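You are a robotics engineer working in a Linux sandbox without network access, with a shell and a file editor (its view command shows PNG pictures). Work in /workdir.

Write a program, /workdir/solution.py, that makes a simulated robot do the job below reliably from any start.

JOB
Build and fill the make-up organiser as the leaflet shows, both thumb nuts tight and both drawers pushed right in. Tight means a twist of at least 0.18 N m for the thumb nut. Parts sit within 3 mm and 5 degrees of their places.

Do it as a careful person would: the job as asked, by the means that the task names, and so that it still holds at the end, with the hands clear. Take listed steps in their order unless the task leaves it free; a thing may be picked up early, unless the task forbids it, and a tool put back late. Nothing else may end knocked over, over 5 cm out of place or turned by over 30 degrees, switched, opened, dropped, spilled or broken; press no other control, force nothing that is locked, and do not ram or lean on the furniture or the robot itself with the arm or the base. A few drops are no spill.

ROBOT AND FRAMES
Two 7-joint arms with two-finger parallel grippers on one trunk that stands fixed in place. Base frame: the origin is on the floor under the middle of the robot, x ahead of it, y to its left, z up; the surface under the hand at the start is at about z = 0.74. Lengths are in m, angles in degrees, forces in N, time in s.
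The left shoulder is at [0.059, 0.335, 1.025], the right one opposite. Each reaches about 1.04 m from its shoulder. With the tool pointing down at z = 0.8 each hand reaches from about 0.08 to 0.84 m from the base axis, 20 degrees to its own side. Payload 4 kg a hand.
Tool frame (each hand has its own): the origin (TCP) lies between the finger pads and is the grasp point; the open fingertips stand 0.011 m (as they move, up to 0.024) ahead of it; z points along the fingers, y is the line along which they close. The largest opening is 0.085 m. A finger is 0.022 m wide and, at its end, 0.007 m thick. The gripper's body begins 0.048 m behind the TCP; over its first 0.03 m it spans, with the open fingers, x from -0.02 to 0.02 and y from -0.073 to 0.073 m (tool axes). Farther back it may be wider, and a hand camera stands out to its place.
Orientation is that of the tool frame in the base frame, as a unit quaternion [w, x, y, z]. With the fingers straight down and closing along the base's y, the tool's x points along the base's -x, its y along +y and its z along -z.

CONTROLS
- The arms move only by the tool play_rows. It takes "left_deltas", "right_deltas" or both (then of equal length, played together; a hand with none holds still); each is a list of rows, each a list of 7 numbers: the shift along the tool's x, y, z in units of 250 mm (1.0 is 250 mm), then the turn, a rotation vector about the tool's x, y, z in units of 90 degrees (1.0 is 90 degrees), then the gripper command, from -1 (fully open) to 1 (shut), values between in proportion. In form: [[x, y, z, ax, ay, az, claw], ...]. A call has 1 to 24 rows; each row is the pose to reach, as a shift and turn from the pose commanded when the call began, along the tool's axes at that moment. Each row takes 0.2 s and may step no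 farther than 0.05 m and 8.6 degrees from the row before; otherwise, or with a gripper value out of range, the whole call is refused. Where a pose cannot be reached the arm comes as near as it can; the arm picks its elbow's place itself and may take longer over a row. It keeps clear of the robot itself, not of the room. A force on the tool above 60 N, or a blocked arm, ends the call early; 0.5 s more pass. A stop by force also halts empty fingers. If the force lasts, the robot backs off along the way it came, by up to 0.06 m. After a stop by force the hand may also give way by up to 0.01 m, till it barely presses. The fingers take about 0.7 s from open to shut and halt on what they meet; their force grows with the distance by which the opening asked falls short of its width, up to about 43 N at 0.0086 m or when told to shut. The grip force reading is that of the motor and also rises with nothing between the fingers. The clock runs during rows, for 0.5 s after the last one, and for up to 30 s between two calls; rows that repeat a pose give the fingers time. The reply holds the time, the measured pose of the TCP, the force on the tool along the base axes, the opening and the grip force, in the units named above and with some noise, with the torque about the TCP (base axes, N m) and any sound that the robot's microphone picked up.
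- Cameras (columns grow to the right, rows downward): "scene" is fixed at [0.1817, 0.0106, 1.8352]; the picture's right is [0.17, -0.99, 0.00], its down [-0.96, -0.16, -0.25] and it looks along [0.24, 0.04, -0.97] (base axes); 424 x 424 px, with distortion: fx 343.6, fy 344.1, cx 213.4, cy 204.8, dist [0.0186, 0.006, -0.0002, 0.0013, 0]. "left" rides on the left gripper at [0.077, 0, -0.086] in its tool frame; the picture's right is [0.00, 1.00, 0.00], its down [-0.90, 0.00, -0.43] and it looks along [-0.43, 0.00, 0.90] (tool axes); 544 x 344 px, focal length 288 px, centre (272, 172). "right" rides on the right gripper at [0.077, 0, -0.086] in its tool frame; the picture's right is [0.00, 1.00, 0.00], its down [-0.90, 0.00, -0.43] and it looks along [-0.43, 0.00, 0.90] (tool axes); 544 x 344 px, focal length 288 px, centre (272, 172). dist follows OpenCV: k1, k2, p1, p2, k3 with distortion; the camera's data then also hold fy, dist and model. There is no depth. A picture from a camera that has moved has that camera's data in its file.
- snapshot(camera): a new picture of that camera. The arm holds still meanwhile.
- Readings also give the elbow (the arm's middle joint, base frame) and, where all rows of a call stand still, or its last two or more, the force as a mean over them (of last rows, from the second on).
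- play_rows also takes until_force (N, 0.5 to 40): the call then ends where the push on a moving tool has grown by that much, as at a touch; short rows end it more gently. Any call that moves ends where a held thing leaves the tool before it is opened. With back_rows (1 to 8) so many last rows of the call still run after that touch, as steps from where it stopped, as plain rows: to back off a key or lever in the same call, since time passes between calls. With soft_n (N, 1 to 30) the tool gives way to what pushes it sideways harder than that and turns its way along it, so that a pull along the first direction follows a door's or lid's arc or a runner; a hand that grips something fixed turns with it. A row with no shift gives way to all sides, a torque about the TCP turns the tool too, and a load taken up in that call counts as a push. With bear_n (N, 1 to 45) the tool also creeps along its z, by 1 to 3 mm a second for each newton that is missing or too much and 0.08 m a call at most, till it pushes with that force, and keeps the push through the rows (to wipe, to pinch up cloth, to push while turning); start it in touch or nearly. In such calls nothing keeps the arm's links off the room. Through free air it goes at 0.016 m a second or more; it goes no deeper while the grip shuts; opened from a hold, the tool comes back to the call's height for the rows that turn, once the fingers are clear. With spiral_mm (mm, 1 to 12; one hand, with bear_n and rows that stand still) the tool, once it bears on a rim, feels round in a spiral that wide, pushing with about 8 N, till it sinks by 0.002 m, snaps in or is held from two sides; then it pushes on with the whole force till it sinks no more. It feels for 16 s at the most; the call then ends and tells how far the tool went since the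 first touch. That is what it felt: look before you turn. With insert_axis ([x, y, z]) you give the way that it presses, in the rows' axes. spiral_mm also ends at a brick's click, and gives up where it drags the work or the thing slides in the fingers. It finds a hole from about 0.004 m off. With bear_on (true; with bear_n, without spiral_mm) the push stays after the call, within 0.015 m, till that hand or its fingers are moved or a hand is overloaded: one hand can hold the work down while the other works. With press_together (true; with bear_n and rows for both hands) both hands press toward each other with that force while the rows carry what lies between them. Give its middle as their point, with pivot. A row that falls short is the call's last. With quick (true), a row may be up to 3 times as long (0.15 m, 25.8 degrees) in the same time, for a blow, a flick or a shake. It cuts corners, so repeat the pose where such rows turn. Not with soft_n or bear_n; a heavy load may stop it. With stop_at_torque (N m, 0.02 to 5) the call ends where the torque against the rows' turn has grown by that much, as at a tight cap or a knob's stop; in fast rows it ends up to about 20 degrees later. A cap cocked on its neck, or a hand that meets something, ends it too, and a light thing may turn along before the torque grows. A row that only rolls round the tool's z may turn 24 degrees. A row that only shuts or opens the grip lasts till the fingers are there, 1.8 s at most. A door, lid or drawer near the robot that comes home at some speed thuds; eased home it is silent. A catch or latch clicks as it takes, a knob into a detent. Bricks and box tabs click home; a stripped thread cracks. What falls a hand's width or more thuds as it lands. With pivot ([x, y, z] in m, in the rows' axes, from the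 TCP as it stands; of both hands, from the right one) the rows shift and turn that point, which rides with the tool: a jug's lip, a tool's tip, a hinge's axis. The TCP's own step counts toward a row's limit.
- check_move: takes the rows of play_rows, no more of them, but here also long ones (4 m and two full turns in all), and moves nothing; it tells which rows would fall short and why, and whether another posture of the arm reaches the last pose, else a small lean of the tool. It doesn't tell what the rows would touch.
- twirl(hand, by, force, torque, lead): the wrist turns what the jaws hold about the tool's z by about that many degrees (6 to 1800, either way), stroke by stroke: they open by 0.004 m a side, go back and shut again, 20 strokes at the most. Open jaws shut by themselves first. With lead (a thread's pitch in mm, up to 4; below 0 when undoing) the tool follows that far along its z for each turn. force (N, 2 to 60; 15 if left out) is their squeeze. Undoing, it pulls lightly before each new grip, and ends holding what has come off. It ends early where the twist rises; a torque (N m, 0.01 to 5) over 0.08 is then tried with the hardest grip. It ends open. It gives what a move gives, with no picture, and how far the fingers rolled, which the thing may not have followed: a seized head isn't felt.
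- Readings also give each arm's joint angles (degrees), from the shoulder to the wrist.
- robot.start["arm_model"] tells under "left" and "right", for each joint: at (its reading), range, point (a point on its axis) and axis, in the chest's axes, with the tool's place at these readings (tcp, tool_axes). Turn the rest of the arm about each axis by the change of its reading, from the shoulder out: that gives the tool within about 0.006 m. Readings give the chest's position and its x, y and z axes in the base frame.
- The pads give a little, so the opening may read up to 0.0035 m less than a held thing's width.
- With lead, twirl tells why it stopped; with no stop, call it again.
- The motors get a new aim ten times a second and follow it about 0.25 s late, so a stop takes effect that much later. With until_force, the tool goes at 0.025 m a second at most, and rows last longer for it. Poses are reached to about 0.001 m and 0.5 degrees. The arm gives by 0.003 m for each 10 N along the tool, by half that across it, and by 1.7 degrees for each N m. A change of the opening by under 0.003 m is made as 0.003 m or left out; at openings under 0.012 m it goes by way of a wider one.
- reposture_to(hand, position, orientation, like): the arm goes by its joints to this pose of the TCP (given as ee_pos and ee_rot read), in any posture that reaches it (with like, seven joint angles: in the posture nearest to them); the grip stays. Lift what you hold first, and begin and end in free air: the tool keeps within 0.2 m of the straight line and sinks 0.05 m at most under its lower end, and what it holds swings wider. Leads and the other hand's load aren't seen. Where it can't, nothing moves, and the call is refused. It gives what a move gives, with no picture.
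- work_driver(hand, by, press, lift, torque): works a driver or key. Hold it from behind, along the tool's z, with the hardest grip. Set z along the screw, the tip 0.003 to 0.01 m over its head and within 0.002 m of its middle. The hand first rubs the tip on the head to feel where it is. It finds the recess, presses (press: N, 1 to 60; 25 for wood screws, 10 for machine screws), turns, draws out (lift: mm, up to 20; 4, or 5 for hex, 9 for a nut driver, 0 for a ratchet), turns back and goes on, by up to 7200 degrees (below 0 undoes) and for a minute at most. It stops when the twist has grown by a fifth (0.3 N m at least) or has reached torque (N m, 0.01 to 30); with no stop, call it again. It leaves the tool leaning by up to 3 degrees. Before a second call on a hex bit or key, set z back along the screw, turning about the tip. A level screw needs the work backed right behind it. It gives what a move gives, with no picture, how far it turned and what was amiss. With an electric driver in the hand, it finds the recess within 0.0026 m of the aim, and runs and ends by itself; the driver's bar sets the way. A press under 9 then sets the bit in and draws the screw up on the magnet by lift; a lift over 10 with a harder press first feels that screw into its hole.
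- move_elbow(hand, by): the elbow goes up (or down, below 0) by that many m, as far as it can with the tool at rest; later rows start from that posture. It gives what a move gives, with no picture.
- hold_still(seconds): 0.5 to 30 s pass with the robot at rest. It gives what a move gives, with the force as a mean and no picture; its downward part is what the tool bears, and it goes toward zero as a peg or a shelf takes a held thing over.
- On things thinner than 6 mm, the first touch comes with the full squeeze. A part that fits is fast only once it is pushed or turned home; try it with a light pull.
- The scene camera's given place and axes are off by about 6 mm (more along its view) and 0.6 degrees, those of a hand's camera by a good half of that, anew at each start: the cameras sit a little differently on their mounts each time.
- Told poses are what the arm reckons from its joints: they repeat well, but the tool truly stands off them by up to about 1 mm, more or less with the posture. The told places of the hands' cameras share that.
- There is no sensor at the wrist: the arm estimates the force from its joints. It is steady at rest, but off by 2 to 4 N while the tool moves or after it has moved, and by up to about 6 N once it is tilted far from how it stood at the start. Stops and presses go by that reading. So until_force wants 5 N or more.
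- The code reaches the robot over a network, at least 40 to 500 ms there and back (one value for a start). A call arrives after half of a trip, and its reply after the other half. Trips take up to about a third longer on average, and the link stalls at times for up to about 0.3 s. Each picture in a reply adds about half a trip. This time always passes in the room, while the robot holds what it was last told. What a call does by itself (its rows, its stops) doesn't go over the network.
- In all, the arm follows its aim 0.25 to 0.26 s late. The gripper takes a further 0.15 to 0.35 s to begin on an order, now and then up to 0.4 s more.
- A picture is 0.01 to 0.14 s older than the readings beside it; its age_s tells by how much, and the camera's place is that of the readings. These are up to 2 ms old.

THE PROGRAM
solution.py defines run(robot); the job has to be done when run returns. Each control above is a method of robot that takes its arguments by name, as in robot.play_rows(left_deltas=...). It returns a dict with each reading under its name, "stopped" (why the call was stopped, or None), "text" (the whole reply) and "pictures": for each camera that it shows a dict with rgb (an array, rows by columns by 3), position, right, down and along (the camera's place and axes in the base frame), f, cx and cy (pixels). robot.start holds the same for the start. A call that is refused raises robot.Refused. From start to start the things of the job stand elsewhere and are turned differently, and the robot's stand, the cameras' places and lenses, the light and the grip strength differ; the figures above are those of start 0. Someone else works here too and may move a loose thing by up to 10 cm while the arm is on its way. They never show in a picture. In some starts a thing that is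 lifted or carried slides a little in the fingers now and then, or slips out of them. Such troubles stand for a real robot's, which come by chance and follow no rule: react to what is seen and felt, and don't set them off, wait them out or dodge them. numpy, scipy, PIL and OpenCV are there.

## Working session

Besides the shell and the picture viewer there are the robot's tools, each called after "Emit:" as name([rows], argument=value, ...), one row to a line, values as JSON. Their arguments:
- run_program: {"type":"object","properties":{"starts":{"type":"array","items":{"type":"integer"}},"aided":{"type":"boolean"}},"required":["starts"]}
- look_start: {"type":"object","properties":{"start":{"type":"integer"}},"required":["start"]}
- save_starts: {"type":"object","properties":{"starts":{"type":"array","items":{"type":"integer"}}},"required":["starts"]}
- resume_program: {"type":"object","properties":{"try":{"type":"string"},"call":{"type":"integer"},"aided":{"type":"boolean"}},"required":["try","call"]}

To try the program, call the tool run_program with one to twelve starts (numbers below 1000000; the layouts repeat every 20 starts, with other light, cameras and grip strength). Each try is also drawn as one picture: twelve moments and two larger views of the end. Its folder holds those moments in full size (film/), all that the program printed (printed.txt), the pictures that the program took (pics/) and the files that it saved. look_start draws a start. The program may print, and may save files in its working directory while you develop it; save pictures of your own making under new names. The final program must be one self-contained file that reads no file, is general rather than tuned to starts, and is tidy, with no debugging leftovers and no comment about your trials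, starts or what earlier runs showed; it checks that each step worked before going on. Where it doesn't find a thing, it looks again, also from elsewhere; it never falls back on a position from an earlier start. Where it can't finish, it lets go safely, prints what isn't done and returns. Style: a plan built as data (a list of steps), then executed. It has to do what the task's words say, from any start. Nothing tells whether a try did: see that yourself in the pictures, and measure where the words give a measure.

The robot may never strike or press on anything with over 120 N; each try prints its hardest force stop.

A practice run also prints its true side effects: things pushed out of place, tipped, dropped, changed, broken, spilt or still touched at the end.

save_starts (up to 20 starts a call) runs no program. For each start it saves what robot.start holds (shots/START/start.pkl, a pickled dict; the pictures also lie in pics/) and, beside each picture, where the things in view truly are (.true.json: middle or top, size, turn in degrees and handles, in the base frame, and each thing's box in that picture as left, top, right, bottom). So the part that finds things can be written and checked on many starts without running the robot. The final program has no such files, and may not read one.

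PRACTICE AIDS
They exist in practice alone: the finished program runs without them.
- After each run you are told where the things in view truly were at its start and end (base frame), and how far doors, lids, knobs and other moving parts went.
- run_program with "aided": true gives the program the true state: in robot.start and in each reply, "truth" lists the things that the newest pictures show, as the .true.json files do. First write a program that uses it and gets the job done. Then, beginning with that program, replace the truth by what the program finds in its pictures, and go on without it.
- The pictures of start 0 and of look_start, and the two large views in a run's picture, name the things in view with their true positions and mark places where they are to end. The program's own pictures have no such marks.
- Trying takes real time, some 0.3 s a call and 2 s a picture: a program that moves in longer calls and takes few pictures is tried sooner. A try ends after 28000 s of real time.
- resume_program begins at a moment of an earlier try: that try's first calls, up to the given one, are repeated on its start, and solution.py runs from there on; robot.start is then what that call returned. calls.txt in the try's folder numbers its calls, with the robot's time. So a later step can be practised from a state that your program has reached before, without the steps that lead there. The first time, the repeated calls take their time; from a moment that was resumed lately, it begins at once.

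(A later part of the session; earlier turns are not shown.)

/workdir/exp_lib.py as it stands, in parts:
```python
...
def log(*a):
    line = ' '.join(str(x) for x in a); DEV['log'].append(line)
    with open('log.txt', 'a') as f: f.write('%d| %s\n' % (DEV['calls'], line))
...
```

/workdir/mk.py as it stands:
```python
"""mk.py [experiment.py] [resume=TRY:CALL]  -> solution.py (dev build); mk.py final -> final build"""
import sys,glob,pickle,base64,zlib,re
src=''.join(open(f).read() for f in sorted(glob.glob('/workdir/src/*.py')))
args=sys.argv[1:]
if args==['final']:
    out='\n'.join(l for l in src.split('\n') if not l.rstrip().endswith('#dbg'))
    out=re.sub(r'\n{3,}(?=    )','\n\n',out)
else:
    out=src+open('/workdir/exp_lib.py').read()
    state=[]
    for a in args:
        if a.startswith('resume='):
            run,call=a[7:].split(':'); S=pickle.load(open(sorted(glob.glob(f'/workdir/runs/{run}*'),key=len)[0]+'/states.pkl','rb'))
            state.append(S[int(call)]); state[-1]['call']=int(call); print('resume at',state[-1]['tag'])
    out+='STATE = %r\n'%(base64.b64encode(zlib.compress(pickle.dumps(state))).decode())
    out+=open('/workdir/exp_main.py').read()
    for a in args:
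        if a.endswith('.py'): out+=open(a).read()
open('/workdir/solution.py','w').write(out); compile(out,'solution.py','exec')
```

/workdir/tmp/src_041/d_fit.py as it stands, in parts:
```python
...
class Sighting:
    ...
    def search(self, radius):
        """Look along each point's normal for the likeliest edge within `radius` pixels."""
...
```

Emit:
run_program(starts=[144,67,97,63,91,102])

```text
start 144: the program ran to its end; ended at 565 s after 290 calls; force stops 0; side effects: none; picture: runs/045_start144/film.png
truly, at the start (base frame, m): organiser base middle [0.469, 0.204, 0.777], turned -83.0 degrees; stepped wall panel middle [0.561, 0.555, 0.789], turned -77.0 degrees; stepped wall panel middle [0.571, 0.514, 0.789], turned -77.0 degrees; stepped wall panel middle [0.58, 0.473, 0.789], turned -77.0 degrees; stepped wall panel middle [0.59, 0.433, 0.789], turned -77.0 degrees; slotted divider middle [0.436, -0.046, 0.785], turned -175.0 degrees; mirror panel middle [0.439, -0.09, 0.837], turned -175.0 degrees; deck board middle [0.298, 0.187, 0.753], turned -88.0 degrees; small drawer middle [0.319, 0.444, 0.759], turned -85.0 degrees; brush cup middle [0.454, -0.241, 0.789], turned -32.0 degrees; small drawer middle [0.337, 0.66, 0.759], turned 44.0 degrees; brush cup middle [0.576, -0.218, 0.789], turned -165.0 degrees; lipstick middle [0.231, -0.169, 0.781], turned -114.0 degrees; lipstick middle [0.376, -0.182, 0.781], turned -93.0 degrees; lipstick middle [0.329, -0.232, 0.781], turned -52.0 degrees; thumb nut middle [0.43, -0.149, 0.746], turned 4.0 degrees
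truly, at the end (base frame, m): organiser base middle [0.469, 0.204, 0.777], turned -83.0 degrees; stepped wall panel middle [0.455, 0.333, 0.79], turned -83.0 degrees; stepped wall panel middle [0.465, 0.247, 0.79], turned -83.0 degrees; stepped wall panel middle [0.475, 0.162, 0.79], turned -83.0 degrees; stepped wall panel middle [0.485, 0.077, 0.79], turned -83.0 degrees; slotted divider middle [0.477, 0.206, 0.793], turned -83.0 degrees; mirror panel middle [0.521, 0.211, 0.845], turned -83.0 degrees; deck board middle [0.298, 0.187, 0.753], turned -88.0 degrees; small drawer middle [0.319, 0.444, 0.759], turned -85.0 degrees; brush cup middle [0.454, -0.241, 0.789], turned -32.0 degrees; small drawer middle [0.337, 0.66, 0.759], turned 44.0 degrees; brush cup middle [0.576, -0.218, 0.789], turned -165.0 degrees; lipstick middle [0.231, -0.169, 0.781], turned -114.0 degrees; lipstick middle [0.376, -0.182, 0.781], turned -93.0 degrees; lipstick middle [0.329, -0.232, 0.781], turned -52.0 degrees; thumb nut middle [0.43, -0.149, 0.746], turned 4.0 degrees
done

start 67: the program ran to its end; ended at 620 s after 336 calls; force stops 0; side effects: none; picture: runs/045_start67/film.png
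truly, at the start (base frame, m): organiser base middle [0.488, 0.0, 0.777], turned 93.0 degrees; stepped wall panel middle [0.525, 0.392, 0.789], turned -110.0 degrees; stepped wall panel middle [0.511, 0.353, 0.789], turned -110.0 degrees; stepped wall panel middle [0.497, 0.313, 0.789], turned -110.0 degrees; stepped wall panel middle [0.483, 0.274, 0.789], turned -110.0 degrees; slotted divider middle [0.415, -0.249, 0.785], turned 177.0 degrees; mirror panel middle [0.413, -0.293, 0.837], turned 177.0 degrees; deck board middle [0.32, -0.021, 0.753], turned -78.0 degrees; small drawer middle [0.344, 0.228, 0.759], turned 85.0 degrees; brush cup middle [0.382, -0.548, 0.789], turned 81.0 degrees; brush cup middle [0.495, -0.506, 0.789], turned 29.0 degrees; lipstick middle [0.271, -0.409, 0.781], turned -52.0 degrees; lipstick middle [0.477, -0.411, 0.781], turned -108.0 degrees; lipstick middle [0.404, -0.399, 0.781], turned -99.0 degrees; thumb nut middle [0.616, -0.334, 0.746], turned 163.0 degrees; thumb nut middle [0.522, -0.412, 0.746], turned -124.0 degrees
truly, at the end (base frame, m): organiser base middle [0.488, 0.0, 0.777], turned 93.0 degrees; stepped wall panel middle [0.493, -0.129, 0.79], turned 93.0 degrees; stepped wall panel middle [0.489, -0.043, 0.79], turned 93.0 degrees; stepped wall panel middle [0.485, 0.043, 0.79], turned 93.0 degrees; stepped wall panel middle [0.481, 0.128, 0.79], turned 93.0 degrees; slotted divider middle [0.48, -0.001, 0.793], turned 93.0 degrees; mirror panel middle [0.436, -0.003, 0.845], turned 93.0 degrees; deck board middle [0.32, -0.021, 0.753], turned -78.0 degrees; small drawer middle [0.344, 0.228, 0.759], turned 85.0 degrees; brush cup middle [0.382, -0.548, 0.789], turned 81.0 degrees; small drawer middle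 [0.321, 0.382, 0.759], turned 147.0 degrees; brush cup middle [0.495, -0.506, 0.789], turned 29.0 degrees; lipstick middle [0.271, -0.409, 0.781], turned -52.0 degrees; lipstick middle [0.477, -0.411, 0.781], turned -108.0 degrees; lipstick middle [0.404, -0.399, 0.781], turned -99.0 degrees; thumb nut middle [0.616, -0.334, 0.746], turned 163.0 degrees
done

start 97: the program ran to its end; ended at 550 s after 268 calls; force stops 0; side effects: none; picture: runs/045_start97/film.png
truly, at the start (base frame, m): organiser base middle [0.461, 0.042, 0.777], turned -93.0 degrees; stepped wall panel middle [0.487, 0.439, 0.789], turned -73.0 degrees; stepped wall panel middle [0.499, 0.399, 0.789], turned -73.0 degrees; stepped wall panel middle [0.511, 0.359, 0.789], turned -73.0 degrees; stepped wall panel middle [0.523, 0.319, 0.789], turned -73.0 degrees; slotted divider middle [0.349, -0.194, 0.785], turned 173.0 degrees; mirror panel middle [0.344, -0.238, 0.837], turned 173.0 degrees; deck board middle [0.25, 0.036, 0.753], turned -92.0 degrees; small drawer middle [0.284, 0.3, 0.759], turned 101.0 degrees; brush cup middle [0.389, -0.549, 0.789], turned -3.0 degrees; small drawer middle [0.332, 0.429, 0.759], turned -102.0 degrees; brush cup middle [0.556, -0.438, 0.789], turned -73.0 degrees; lipstick middle [0.465, -0.427, 0.781], turned -122.0 degrees; lipstick middle [0.267, -0.304, 0.781], turned -58.0 degrees; lipstick middle [0.4, -0.325, 0.781], turned -74.0 degrees; thumb nut middle [0.271, -0.379, 0.746], turned 180.0 degrees
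truly, at the end (base frame, m): organiser base middle [0.461, 0.042, 0.777], turned -93.0 degrees; stepped wall panel middle [0.47, 0.171, 0.79], turned -93.0 degrees; stepped wall panel middle [0.465, 0.086, 0.79], turned -93.0 degrees; stepped wall panel middle [0.46, 0.0, 0.79], turned -93.0 degrees; stepped wall panel middle [0.455, -0.086, 0.79], turned -93.0 degrees; slotted divider middle [0.469, 0.042, 0.793], turned 87.0 degrees; mirror panel middle [0.513, 0.04, 0.845], turned -93.0 degrees; deck board middle [0.25, 0.036, 0.753], turned -92.0 degrees; small drawer middle [0.284, 0.3, 0.759], turned 101.0 degrees; brush cup middle [0.389, -0.549, 0.789], turned -3.0 degrees; small drawer middle [0.332, 0.429, 0.759], turned -102.0 degrees; brush cup middle [0.556, -0.438, 0.789], turned -73.0 degrees; lipstick middle [0.465, -0.427, 0.781], turned -122.0 degrees; lipstick middle [0.267, -0.304, 0.781], turned -58.0 degrees; lipstick middle [0.4, -0.325, 0.781], turned -74.0 degrees; thumb nut middle [0.271, -0.379, 0.746], turned 180.0 degrees
done

start 63: the program ran to its end; ended at 508 s after 296 calls; force stops 0; side effects: none; picture: runs/045_start63/film.png
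truly, at the start (base frame, m): organiser base middle [0.594, -0.019, 0.777], turned -104.0 degrees; stepped wall panel middle [0.591, 0.342, 0.789], turned -72.0 degrees; stepped wall panel middle [0.604, 0.302, 0.789], turned -72.0 degrees; stepped wall panel middle [0.617, 0.262, 0.789], turned -72.0 degrees; stepped wall panel middle [0.63, 0.222, 0.789], turned -72.0 degrees; slotted divider middle [0.57, -0.255, 0.785], turned -180.0 degrees; mirror panel middle [0.57, -0.299, 0.837], turned -180.0 degrees; deck board middle [0.381, -0.064, 0.753], turned -92.0 degrees; small drawer middle [0.462, 0.319, 0.759], turned -110.0 degrees; brush cup middle [0.402, -0.458, 0.789], turned -68.0 degrees; small drawer middle [0.574, 0.494, 0.759], turned -147.0 degrees; brush cup middle [0.616, -0.385, 0.789], turned -137.0 degrees; lipstick middle [0.422, -0.362, 0.781], turned -58.0 degrees; lipstick middle [0.538, -0.394, 0.781], turned -70.0 degrees; lipstick middle [0.489, -0.362, 0.781], turned -96.0 degrees; thumb nut middle [0.367, -0.324, 0.746], turned -106.0 degrees
truly, at the end (base frame, m): organiser base middle [0.594, -0.019, 0.777], turned -104.0 degrees; stepped wall panel middle [0.627, 0.106, 0.79], turned -104.0 degrees; stepped wall panel middle [0.606, 0.022, 0.79], turned -104.0 degrees; stepped wall panel middle [0.585, -0.061, 0.79], turned -104.0 degrees; stepped wall panel middle [0.564, -0.144, 0.79], turned -104.0 degrees; slotted divider middle [0.602, -0.021, 0.793], turned 76.0 degrees; mirror panel middle [0.645, -0.032, 0.845], turned -104.0 degrees; deck board middle [0.381, -0.064, 0.753], turned -92.0 degrees; small drawer middle [0.462, 0.319, 0.759], turned -110.0 degrees; brush cup middle [0.402, -0.458, 0.789], turned -68.0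 degrees; small drawer middle [0.574, 0.494, 0.759], turned -147.0 degrees; brush cup middle [0.616, -0.385, 0.789], turned -137.0 degrees; lipstick middle [0.422, -0.362, 0.781], turned -58.0 degrees; lipstick middle [0.538, -0.394, 0.781], turned -70.0 degrees; lipstick middle [0.489, -0.362, 0.781], turned -96.0 degrees; thumb nut middle [0.367, -0.324, 0.746], turned -106.0 degrees
done

start 91: the program ran to its end; ended at 527 s after 294 calls; force stops 0; side effects: none; picture: runs/045_start91/film.png
truly, at the start (base frame, m): organiser base middle [0.474, 0.161, 0.777], turned -95.0 degrees; stepped wall panel middle [0.497, 0.524, 0.789], turned -92.0 degrees; stepped wall panel middle [0.495, 0.482, 0.789], turned -92.0 degrees; stepped wall panel middle [0.494, 0.44, 0.789], turned -92.0 degrees; stepped wall panel middle [0.492, 0.398, 0.789], turned -92.0 degrees; slotted divider middle [0.473, -0.075, 0.785], turned -177.0 degrees; mirror panel middle [0.476, -0.118, 0.837], turned -177.0 degrees; deck board middle [0.297, 0.176, 0.753], turned -89.0 degrees; small drawer middle [0.336, 0.439, 0.759], turned 179.0 degrees; brush cup middle [0.637, -0.299, 0.789], turned 127.0 degrees; small drawer middle [0.515, 0.65, 0.759], turned 158.0 degrees; brush cup middle [0.73, -0.173, 0.789], turned 164.0 degrees; lipstick middle [0.349, -0.268, 0.781], turned -72.0 degrees; lipstick middle [0.377, -0.183, 0.781], turned -85.0 degrees; lipstick middle [0.423, -0.305, 0.781], turned -77.0 degrees; thumb nut middle [0.275, -0.045, 0.746], turned 130.0 degrees
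truly, at the end (base frame, m): organiser base middle [0.474, 0.161, 0.777], turned -95.0 degrees; stepped wall panel middle [0.486, 0.289, 0.79], turned -95.0 degrees; stepped wall panel middle [0.478, 0.203, 0.79], turned -95.0 degrees; stepped wall panel middle [0.47, 0.117, 0.79], turned -95.0 degrees; stepped wall panel middle [0.463, 0.032, 0.79], turned -95.0 degrees; slotted divider middle [0.481, 0.16, 0.794], turned -95.0 degrees; mirror panel middle [0.525, 0.155, 0.845], turned -95.0 degrees; deck board middle [0.297, 0.176, 0.753], turned -89.0 degrees; small drawer middle [0.336, 0.439, 0.759], turned 179.0 degrees; brush cup middle [0.637, -0.299, 0.789], turned 127.0 degrees; small drawer middle [0.515, 0.65, 0.759], turned 158.0 degrees; brush cup middle [0.73, -0.173, 0.789], turned 164.0 degrees; lipstick middle [0.349, -0.268, 0.781], turned -72.0 degrees; lipstick middle [0.377, -0.183, 0.781], turned -85.0 degrees; lipstick middle [0.423, -0.305, 0.781], turned -77.0 degrees; thumb nut middle [0.275, -0.045, 0.746], turned 130.0 degrees
done

start 102: the program ran to its end; ended at 570 s after 324 calls; force stops 0; side effects: none; picture: runs/045_start102/film.png
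truly, at the start (base frame, m): organiser base middle [0.532, 0.052, 0.777], turned -90.0 degrees; stepped wall panel middle [0.631, 0.476, 0.789], turned -81.0 degrees; stepped wall panel middle [0.637, 0.435, 0.789], turned -81.0 degrees; stepped wall panel middle [0.644, 0.393, 0.789], turned -81.0 degrees; stepped wall panel middle [0.65, 0.352, 0.789], turned -81.0 degrees; slotted divider middle [0.5, -0.153, 0.785], turned -180.0 degrees; mirror panel middle [0.5, -0.197, 0.837], turned -180.0 degrees; deck board middle [0.335, 0.126, 0.753], turned -89.0 degrees; small drawer middle [0.496, 0.343, 0.759], turned -49.0 degrees; brush cup middle [0.702, -0.27, 0.789], turned -32.0 degrees; small drawer middle [0.357, 0.433, 0.759], turned 150.0 degrees; brush cup middle [0.514, -0.288, 0.789], turned -27.0 degrees; lipstick middle [0.367, -0.343, 0.781], turned -64.0 degrees; lipstick middle [0.41, -0.241, 0.781], turned -86.0 degrees; lipstick middle [0.489, -0.359, 0.781], turned -86.0 degrees; thumb nut middle [0.343, -0.238, 0.746], turned -25.0 degrees
truly, at the end (base frame, m): organiser base middle [0.532, 0.052, 0.777], turned -90.0 degrees; stepped wall panel middle [0.533, 0.181, 0.79], turned -90.0 degrees; stepped wall panel middle [0.533, 0.095, 0.79], turned -90.0 degrees; stepped wall panel middle [0.533, 0.009, 0.79], turned -90.0 degrees; stepped wall panel middle [0.532, -0.077, 0.79], turned -90.0 degrees; slotted divider middle [0.54, 0.052, 0.794], turned 90.0 degrees; mirror panel middle [0.584, 0.052, 0.845], turned -90.0 degrees; deck board middle [0.335, 0.126, 0.753], turned -89.0 degrees; small drawer middle [0.496, 0.343, 0.759], turned -49.0 degrees; brush cup middle [0.702, -0.27, 0.789], turned -32.0 degrees; brush cup middle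 [0.514, -0.288, 0.789], turned -27.0 degrees; lipstick middle [0.367, -0.343, 0.781], turned -64.0 degrees; lipstick middle [0.41, -0.241, 0.781], turned -86.0 degrees; lipstick middle [0.489, -0.359, 0.781], turned -86.0 degrees; thumb nut middle [0.343, -0.238, 0.746], turned -25.0 degrees; thumb nut middle [0.353, -0.287, 0.746], turned -78.0 degrees
done
```

```bash
cd /workdir; python - <<'E'
import glob,re
for d in sorted(glob.glob('/workdir/runs/045_*')):
    cur=None
    for l in open(d+'/log.txt'):
        m=re.search(r'checkpoint held (mirror|divider)',l)
        if m: cur=[m.group(1)]; continue
        if '!!' in l: print('   ',l.strip()[:120])
        if cur is None: continue
        if 'advance' in l:
            v=re.findall(r'\[(.*?)\]',l); a=[float(x) for x in v[0].split()]; b=[float(x) for x in v[1].split()]
            if a[2]<50: cur.append('%.1f>%.0f%s'%(a[0],b[2],'*'*('stopped' in l)))
        if '  spiral' in l: cur.append('S')
        if 'settles' in l: cur.append(l.split()[-1])
        if 'let go' in l or '!! trouble' in l: print(d[14:],' '.join(cur)); cur=None
E
```

```text
045_start102 mirror 2.2>43 2.2>31* 2.2>37* 2.9>38* 1.5>1
045_start102 divider -2.0>43 -2.0>37* -2.0>38* -1.3>38* -2.7>38* -2.0>38* -0.6>35* -3.4>38* -2.0>39* S
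045_start144 mirror 2.2>43 2.2>37* 2.2>37* 2.9>37* 1.5>-0*
045_start144 divider -2.0>42 -2.0>37* -2.0>17* 0.0>1*
045_start63 mirror 2.2>42 2.2>38* 2.2>1*
045_start63 divider -2.0>43 -2.0>38* -2.0>38* -1.3>34* -2.7>38* -2.0>38* -0.6>0*
045_start67 mirror 2.2>73* S 0.0>-0
    247| !! trouble the right arm was stopped: stopped in row 4 (right hand): the held thing left the tool; the commanded po
045_start67 divider
    281| !! trouble the right arm was stopped: stopped in row 4 (right hand): the held thing left the tool; the commanded po
045_start67 divider
045_start67 divider -2.0>43 -2.0>0*
045_start91 mirror 2.2>43 2.2>0
045_start91 divider -2.0>43 -2.0>30* -2.0>34* -1.3>34* -2.7>26* 0.0>26* S
045_start97 mirror 2.2>42 2.2>0
045_start97 divider -2.0>43 -2.0>37* -2.0>0*
```

```bash
cd /workdir && awk -F'|' '$1>=226' runs/045_start67/log.txt | grep -v "located\|below" | cut -c1-170 | head -50; grep -n "^24[4-7] \|^2\(78\|79\|80\|81\) " runs/045_start67/calls.log | cut -c1-330
```

```text
228|    base 0.87 [ 0.04  0.37  0.12  0.03 -0.02 -0.14]
228|    slide? 0.88 0.91 [ 0.11 -0.03  0.03  0.01 -0.06  0.02]
228|    measure mirror 2 0.91 held [-1.24  0.26  0.35 -0.06  1.76 -0.05] 0.0048
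229|    advance [ 0.  0. -1.]  [-0.47 -0.31 -0.16 -0.1  -0.02  0.2 ] [-1.0, 0.5, 3.8]
231| == checkpoint let go mirror panel clock 434.7 real 275
234|    base 0.88 [-0.25  0.2  -0.11  0.06  0.04 -0.01]
234|    inspect mirror panel 0.92 0 [-0.53 -0.38 -0.01 -0.19  0.03  0.19]
234| == checkpoint divider clock 435.9 real 277
237|    refit divider 1.0 [ 0.49 -0.12  0.01 -0.12  0.06  0.08]
241|    refit divider 0.9 [-0.61 -0.7   0.04  0.19 -0.04 -0.33]
242|    grasp right divider err [ 0.36 -0.34 -0.14 -0.16 -0.12  0.14] gap 0.0048 5 [-87.77   0.    68.06   0.   170.     0.  ]
245|    measure divider 1 1.0 held [ 0.47  0.08 -1.15  0.02 -0.64 -0.06] 0.0048
245| == checkpoint held divider clock 453.0 real 287
247|    note play_rows right stopped in row 4 (right hand): the held thing left the tool; the commanded pose is now the measured one ['stopped in row 4 (right hand): the 
247| !! trouble the right arm was stopped: stopped in row 4 (right hand): the held thing left the tool; the commanded pose is now the measured one
247| == checkpoint trouble clock 458.4 real 290
248|    doubt divider pink
268|    examined True [ 416.76 -249.51  748.24    0.07    0.08   -2.36]
268|    refind divider [ 416.76 -249.51  748.24    0.07    0.08   -2.36] moved [  12.14    0.54 -114.44   -0.67    0.13 -179.76]
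272|    refit divider 1.0 [-0.41  0.42  0.04 -0.01 -0.02  0.05]
276|    refit divider 0.99 [ 0.12 -1.07  0.06 -0.03 -0.    0.43]
277|    grasp right divider err [ 0.02  0.51  0.57 -0.08  0.03 -0.53] gap 0.0048 5 [ 87.77   0.    68.06 179.32   0.   -15.69]
280|    measure divider 1 1.0 held [ 0.23  0.1   0.02 -0.06 -0.19 -0.05] 0.0048
280| == checkpoint held divider clock 518.3 real 321
281|    note play_rows right stopped in row 4 (right hand): the held thing left the tool; the commanded pose is now the measured one ['stopped in row 4 (right hand): the 
281| !! trouble the right arm was stopped: stopped in row 4 (right hand): the held thing left the tool; the commanded pose is now the measured one
281| == checkpoint trouble clock 520.5 real 322
282|    doubt divider pink
302|    examined True [ 420.7  -249.7   748.16    0.04    0.16   -2.25]
302|    refind divider [ 420.7  -249.7   748.16    0.04    0.16   -2.25] moved [   5.27    0.33 -116.2     0.07   -0.13    0.1 ]
306|    refit divider 0.98 [-0.49  0.07  0.06  0.   -0.02  0.16]
310|    refit divider 0.94 [ 0.22 -0.54  0.01  0.06  0.01  0.17]
311|    grasp right divider err [-0.12  0.44  0.27 -0.33  0.07 -0.36] gap 0.0048 5 [ 87.77   0.    68.06 179.32   0.   -15.69]
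314|    measure divider 1 1.0 held [ 0.01  0.08 -0.6   0.03 -0.22  0.05] 0.0048
314| == checkpoint held divider clock 578.3 real 352
320|    base 0.91 [ 0.22 -0.58 -0.29 -0.04 -0.01  0.02]
320|    measure divider 2 0.92 held [-0.31  0.21  1.05  0.08  0.09  0.08] 0.0048
321|    advance [ 0.  0. 80.]  [-0.49 -0.68 80.62 -0.08  0.16 -0.12] [0.4, 0.8, 1.2]
324|    base 0.89 [-0.27  0.11 -0.13  0.03  0.01 -0.01]
324|    measure divider 2 0.91 held [-0.34  0.26  1.38  0.01  0.21  0.07] 0.0048
325|    advance [-2.  0. 43.]  [-1.95  0.02 42.87 -0.23 -0.06 -0.1 ] [1.3, 0.2, 3.2]
328|    base 0.9 [ 0.41  0.02  0.13 -0.01  0.01  0.  ]
328|    measure divider 2 0.96 held [-0.3   0.21  1.22  0.03  0.13  0.13] 0.0048
329|    note play_rows right stopped in row 16 (right hand): the force on the tool changed by as much as was asked; the commanded pose now lies on the row's line, as far 
329|    advance [-2.  0. -1.] stopped [-1.   -0.27  0.34  0.   -0.08  0.02] [-0.4, 1.3, 1.9]
331| == checkpoint let go divider clock 609.7 real 375
334|    base 0.91 [-0.23 -0.05 -0.18 -0.05 -0.25 -0.01]
334|    inspect divider 0.86 0.86 [-0.58  0.    0.73 -0.07  0.18  0.11]
169:244 453.0 hold_still None {'seconds': 0.5}  
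170:246 456.8 play_rows left {'left_deltas': 13} p[387.6, 581.4, 1110.6] F[1.8, -0.1, -0.3] M[0.04, 0.12, 0.02] g0.0853/0.0 q[-30, 0, 23, 100, -23, 65, 60]  
171:247 458.4 play_rows right {'right_deltas': 20} p[516.3, -253.5, 928.2] F[-0.5, -0.3, 0.2] M[0.04, -0.14, -0.03] g0.0/27.2 q[-1, 35, -15, 83, 6, 73, -17] stopped in row 4 (right hand): the held thing left the tool; the commanded pose is now the measured one ['stopped in row 4 (right hand): the held thing left the tool; the co
195:278 517.1 play_rows right {'right_deltas': 4, 'until_force': 20} p[503.3, -252.6, 846.6] F[0.4, -0.2, -0.8] M[0.13, 0.13, -0.28] g0.0048/31.1 q[3, 39, -8, 91, 4, 60, -15]  
196:279 518.3 hold_still None {'seconds': 0.5}  
197:281 520.5 play_rows right {'right_deltas': 20} p[503.2, -252.9, 931.2] F[-0.1, -1.3, 1.5] M[0.25, 0.09, -0.07] g0.0/26.8 q[3, 33, -9, 85, 2, 72, -14] stopped in row 4 (right hand): the held thing left the tool; the commanded pose is now the measured one ['stopped in row 4 (right hand): the held thing left the tool; the comma
```

```bash
cd /workdir && python mk.py final && python lint.py; awk 'length>130' solution.py | wc -l; cp -r src tmp/src_046; cp solution.py tmp/final_046.py; diff tmp/final_041.py solution.py; grep -n "dbg\|log(\|open(\|pickle" solution.py | head
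```

```text
UNDEFINED x top 0
UNDEFINED yaw top 0
UNDEFINED y top 0
UNDEFINED kind top 0
0
1385c1385
< def edge_pinches(closing, normal, width, spots):
---
> def edge_pinches(closing, normal, width, spots, cost=3):
1388c1388
<                   min(width + 15, 85), 3 + 5 * abs(roll), (0, 180), [(spot, 1 + width / 2 * abs(np.sin(roll)))], -normal)
---
>                   min(width + 15, 85), cost + 5 * abs(roll), (0, 180), [(spot, 1 + width / 2 * abs(np.sin(roll)))], -normal)
1401c1401
<                 *edge_pinches(z, x, 52, [(0, -33, 18.8)]), *edge_pinches(z, x, 75, [(0, 7, 37.5), (0, 53, 37.5)]),
---
>                 *edge_pinches(z, x, 52, [(0, -33, 18.8)], 9), *edge_pinches(z, x, 75, [(0, 7, 37.5), (0, 53, 37.5)]),
2360a2361
> PANEL_TRIES = (0, 0, 0.7, -0.7, 0, 1.4, -1.4)
2528a2530,2543
>     def mesh(self):
>         """Lower a panel over the walls. Where it lands on them it is set anew, since rubbing may drag them over."""
>         for offset in self.step.way[:0:-1]:
>             self.lower(offset)
>         for x in PANEL_TRIES:
>             self.measure()
>             self.advance(at(*self.step.way[0]) @ at(x, 0, 0))
>             if self.height() < WALL_TOP / 2 - 9:
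>                 break
>             self.arm.go(moved(self.arm.pose(), 0.008 * UP))
>         else:
>             self.review_walls()
>         self.insert()
> 
2843,2844c2858,2859
<     Step("mirror panel", "mirror", (0, MIRROR_Y, 0), rising(-1, 43, 80), "insert"),
<     Step("divider", "divider", (0, DIVIDER_Y, 0), rising(-1, 43, 80), "insert"),
---
>     Step("mirror panel", "mirror", (0, MIRROR_Y, 0), rising(-1, 43, 80), "mesh"),
>     Step("divider", "divider", (0, DIVIDER_Y, 0), rising(-1, 43, 80), "mesh"),
1227:            tones = [np.log(sample(view.smooth, view.project(points[shown])).sum(1) + 30) for points in (rim, inside)]
```

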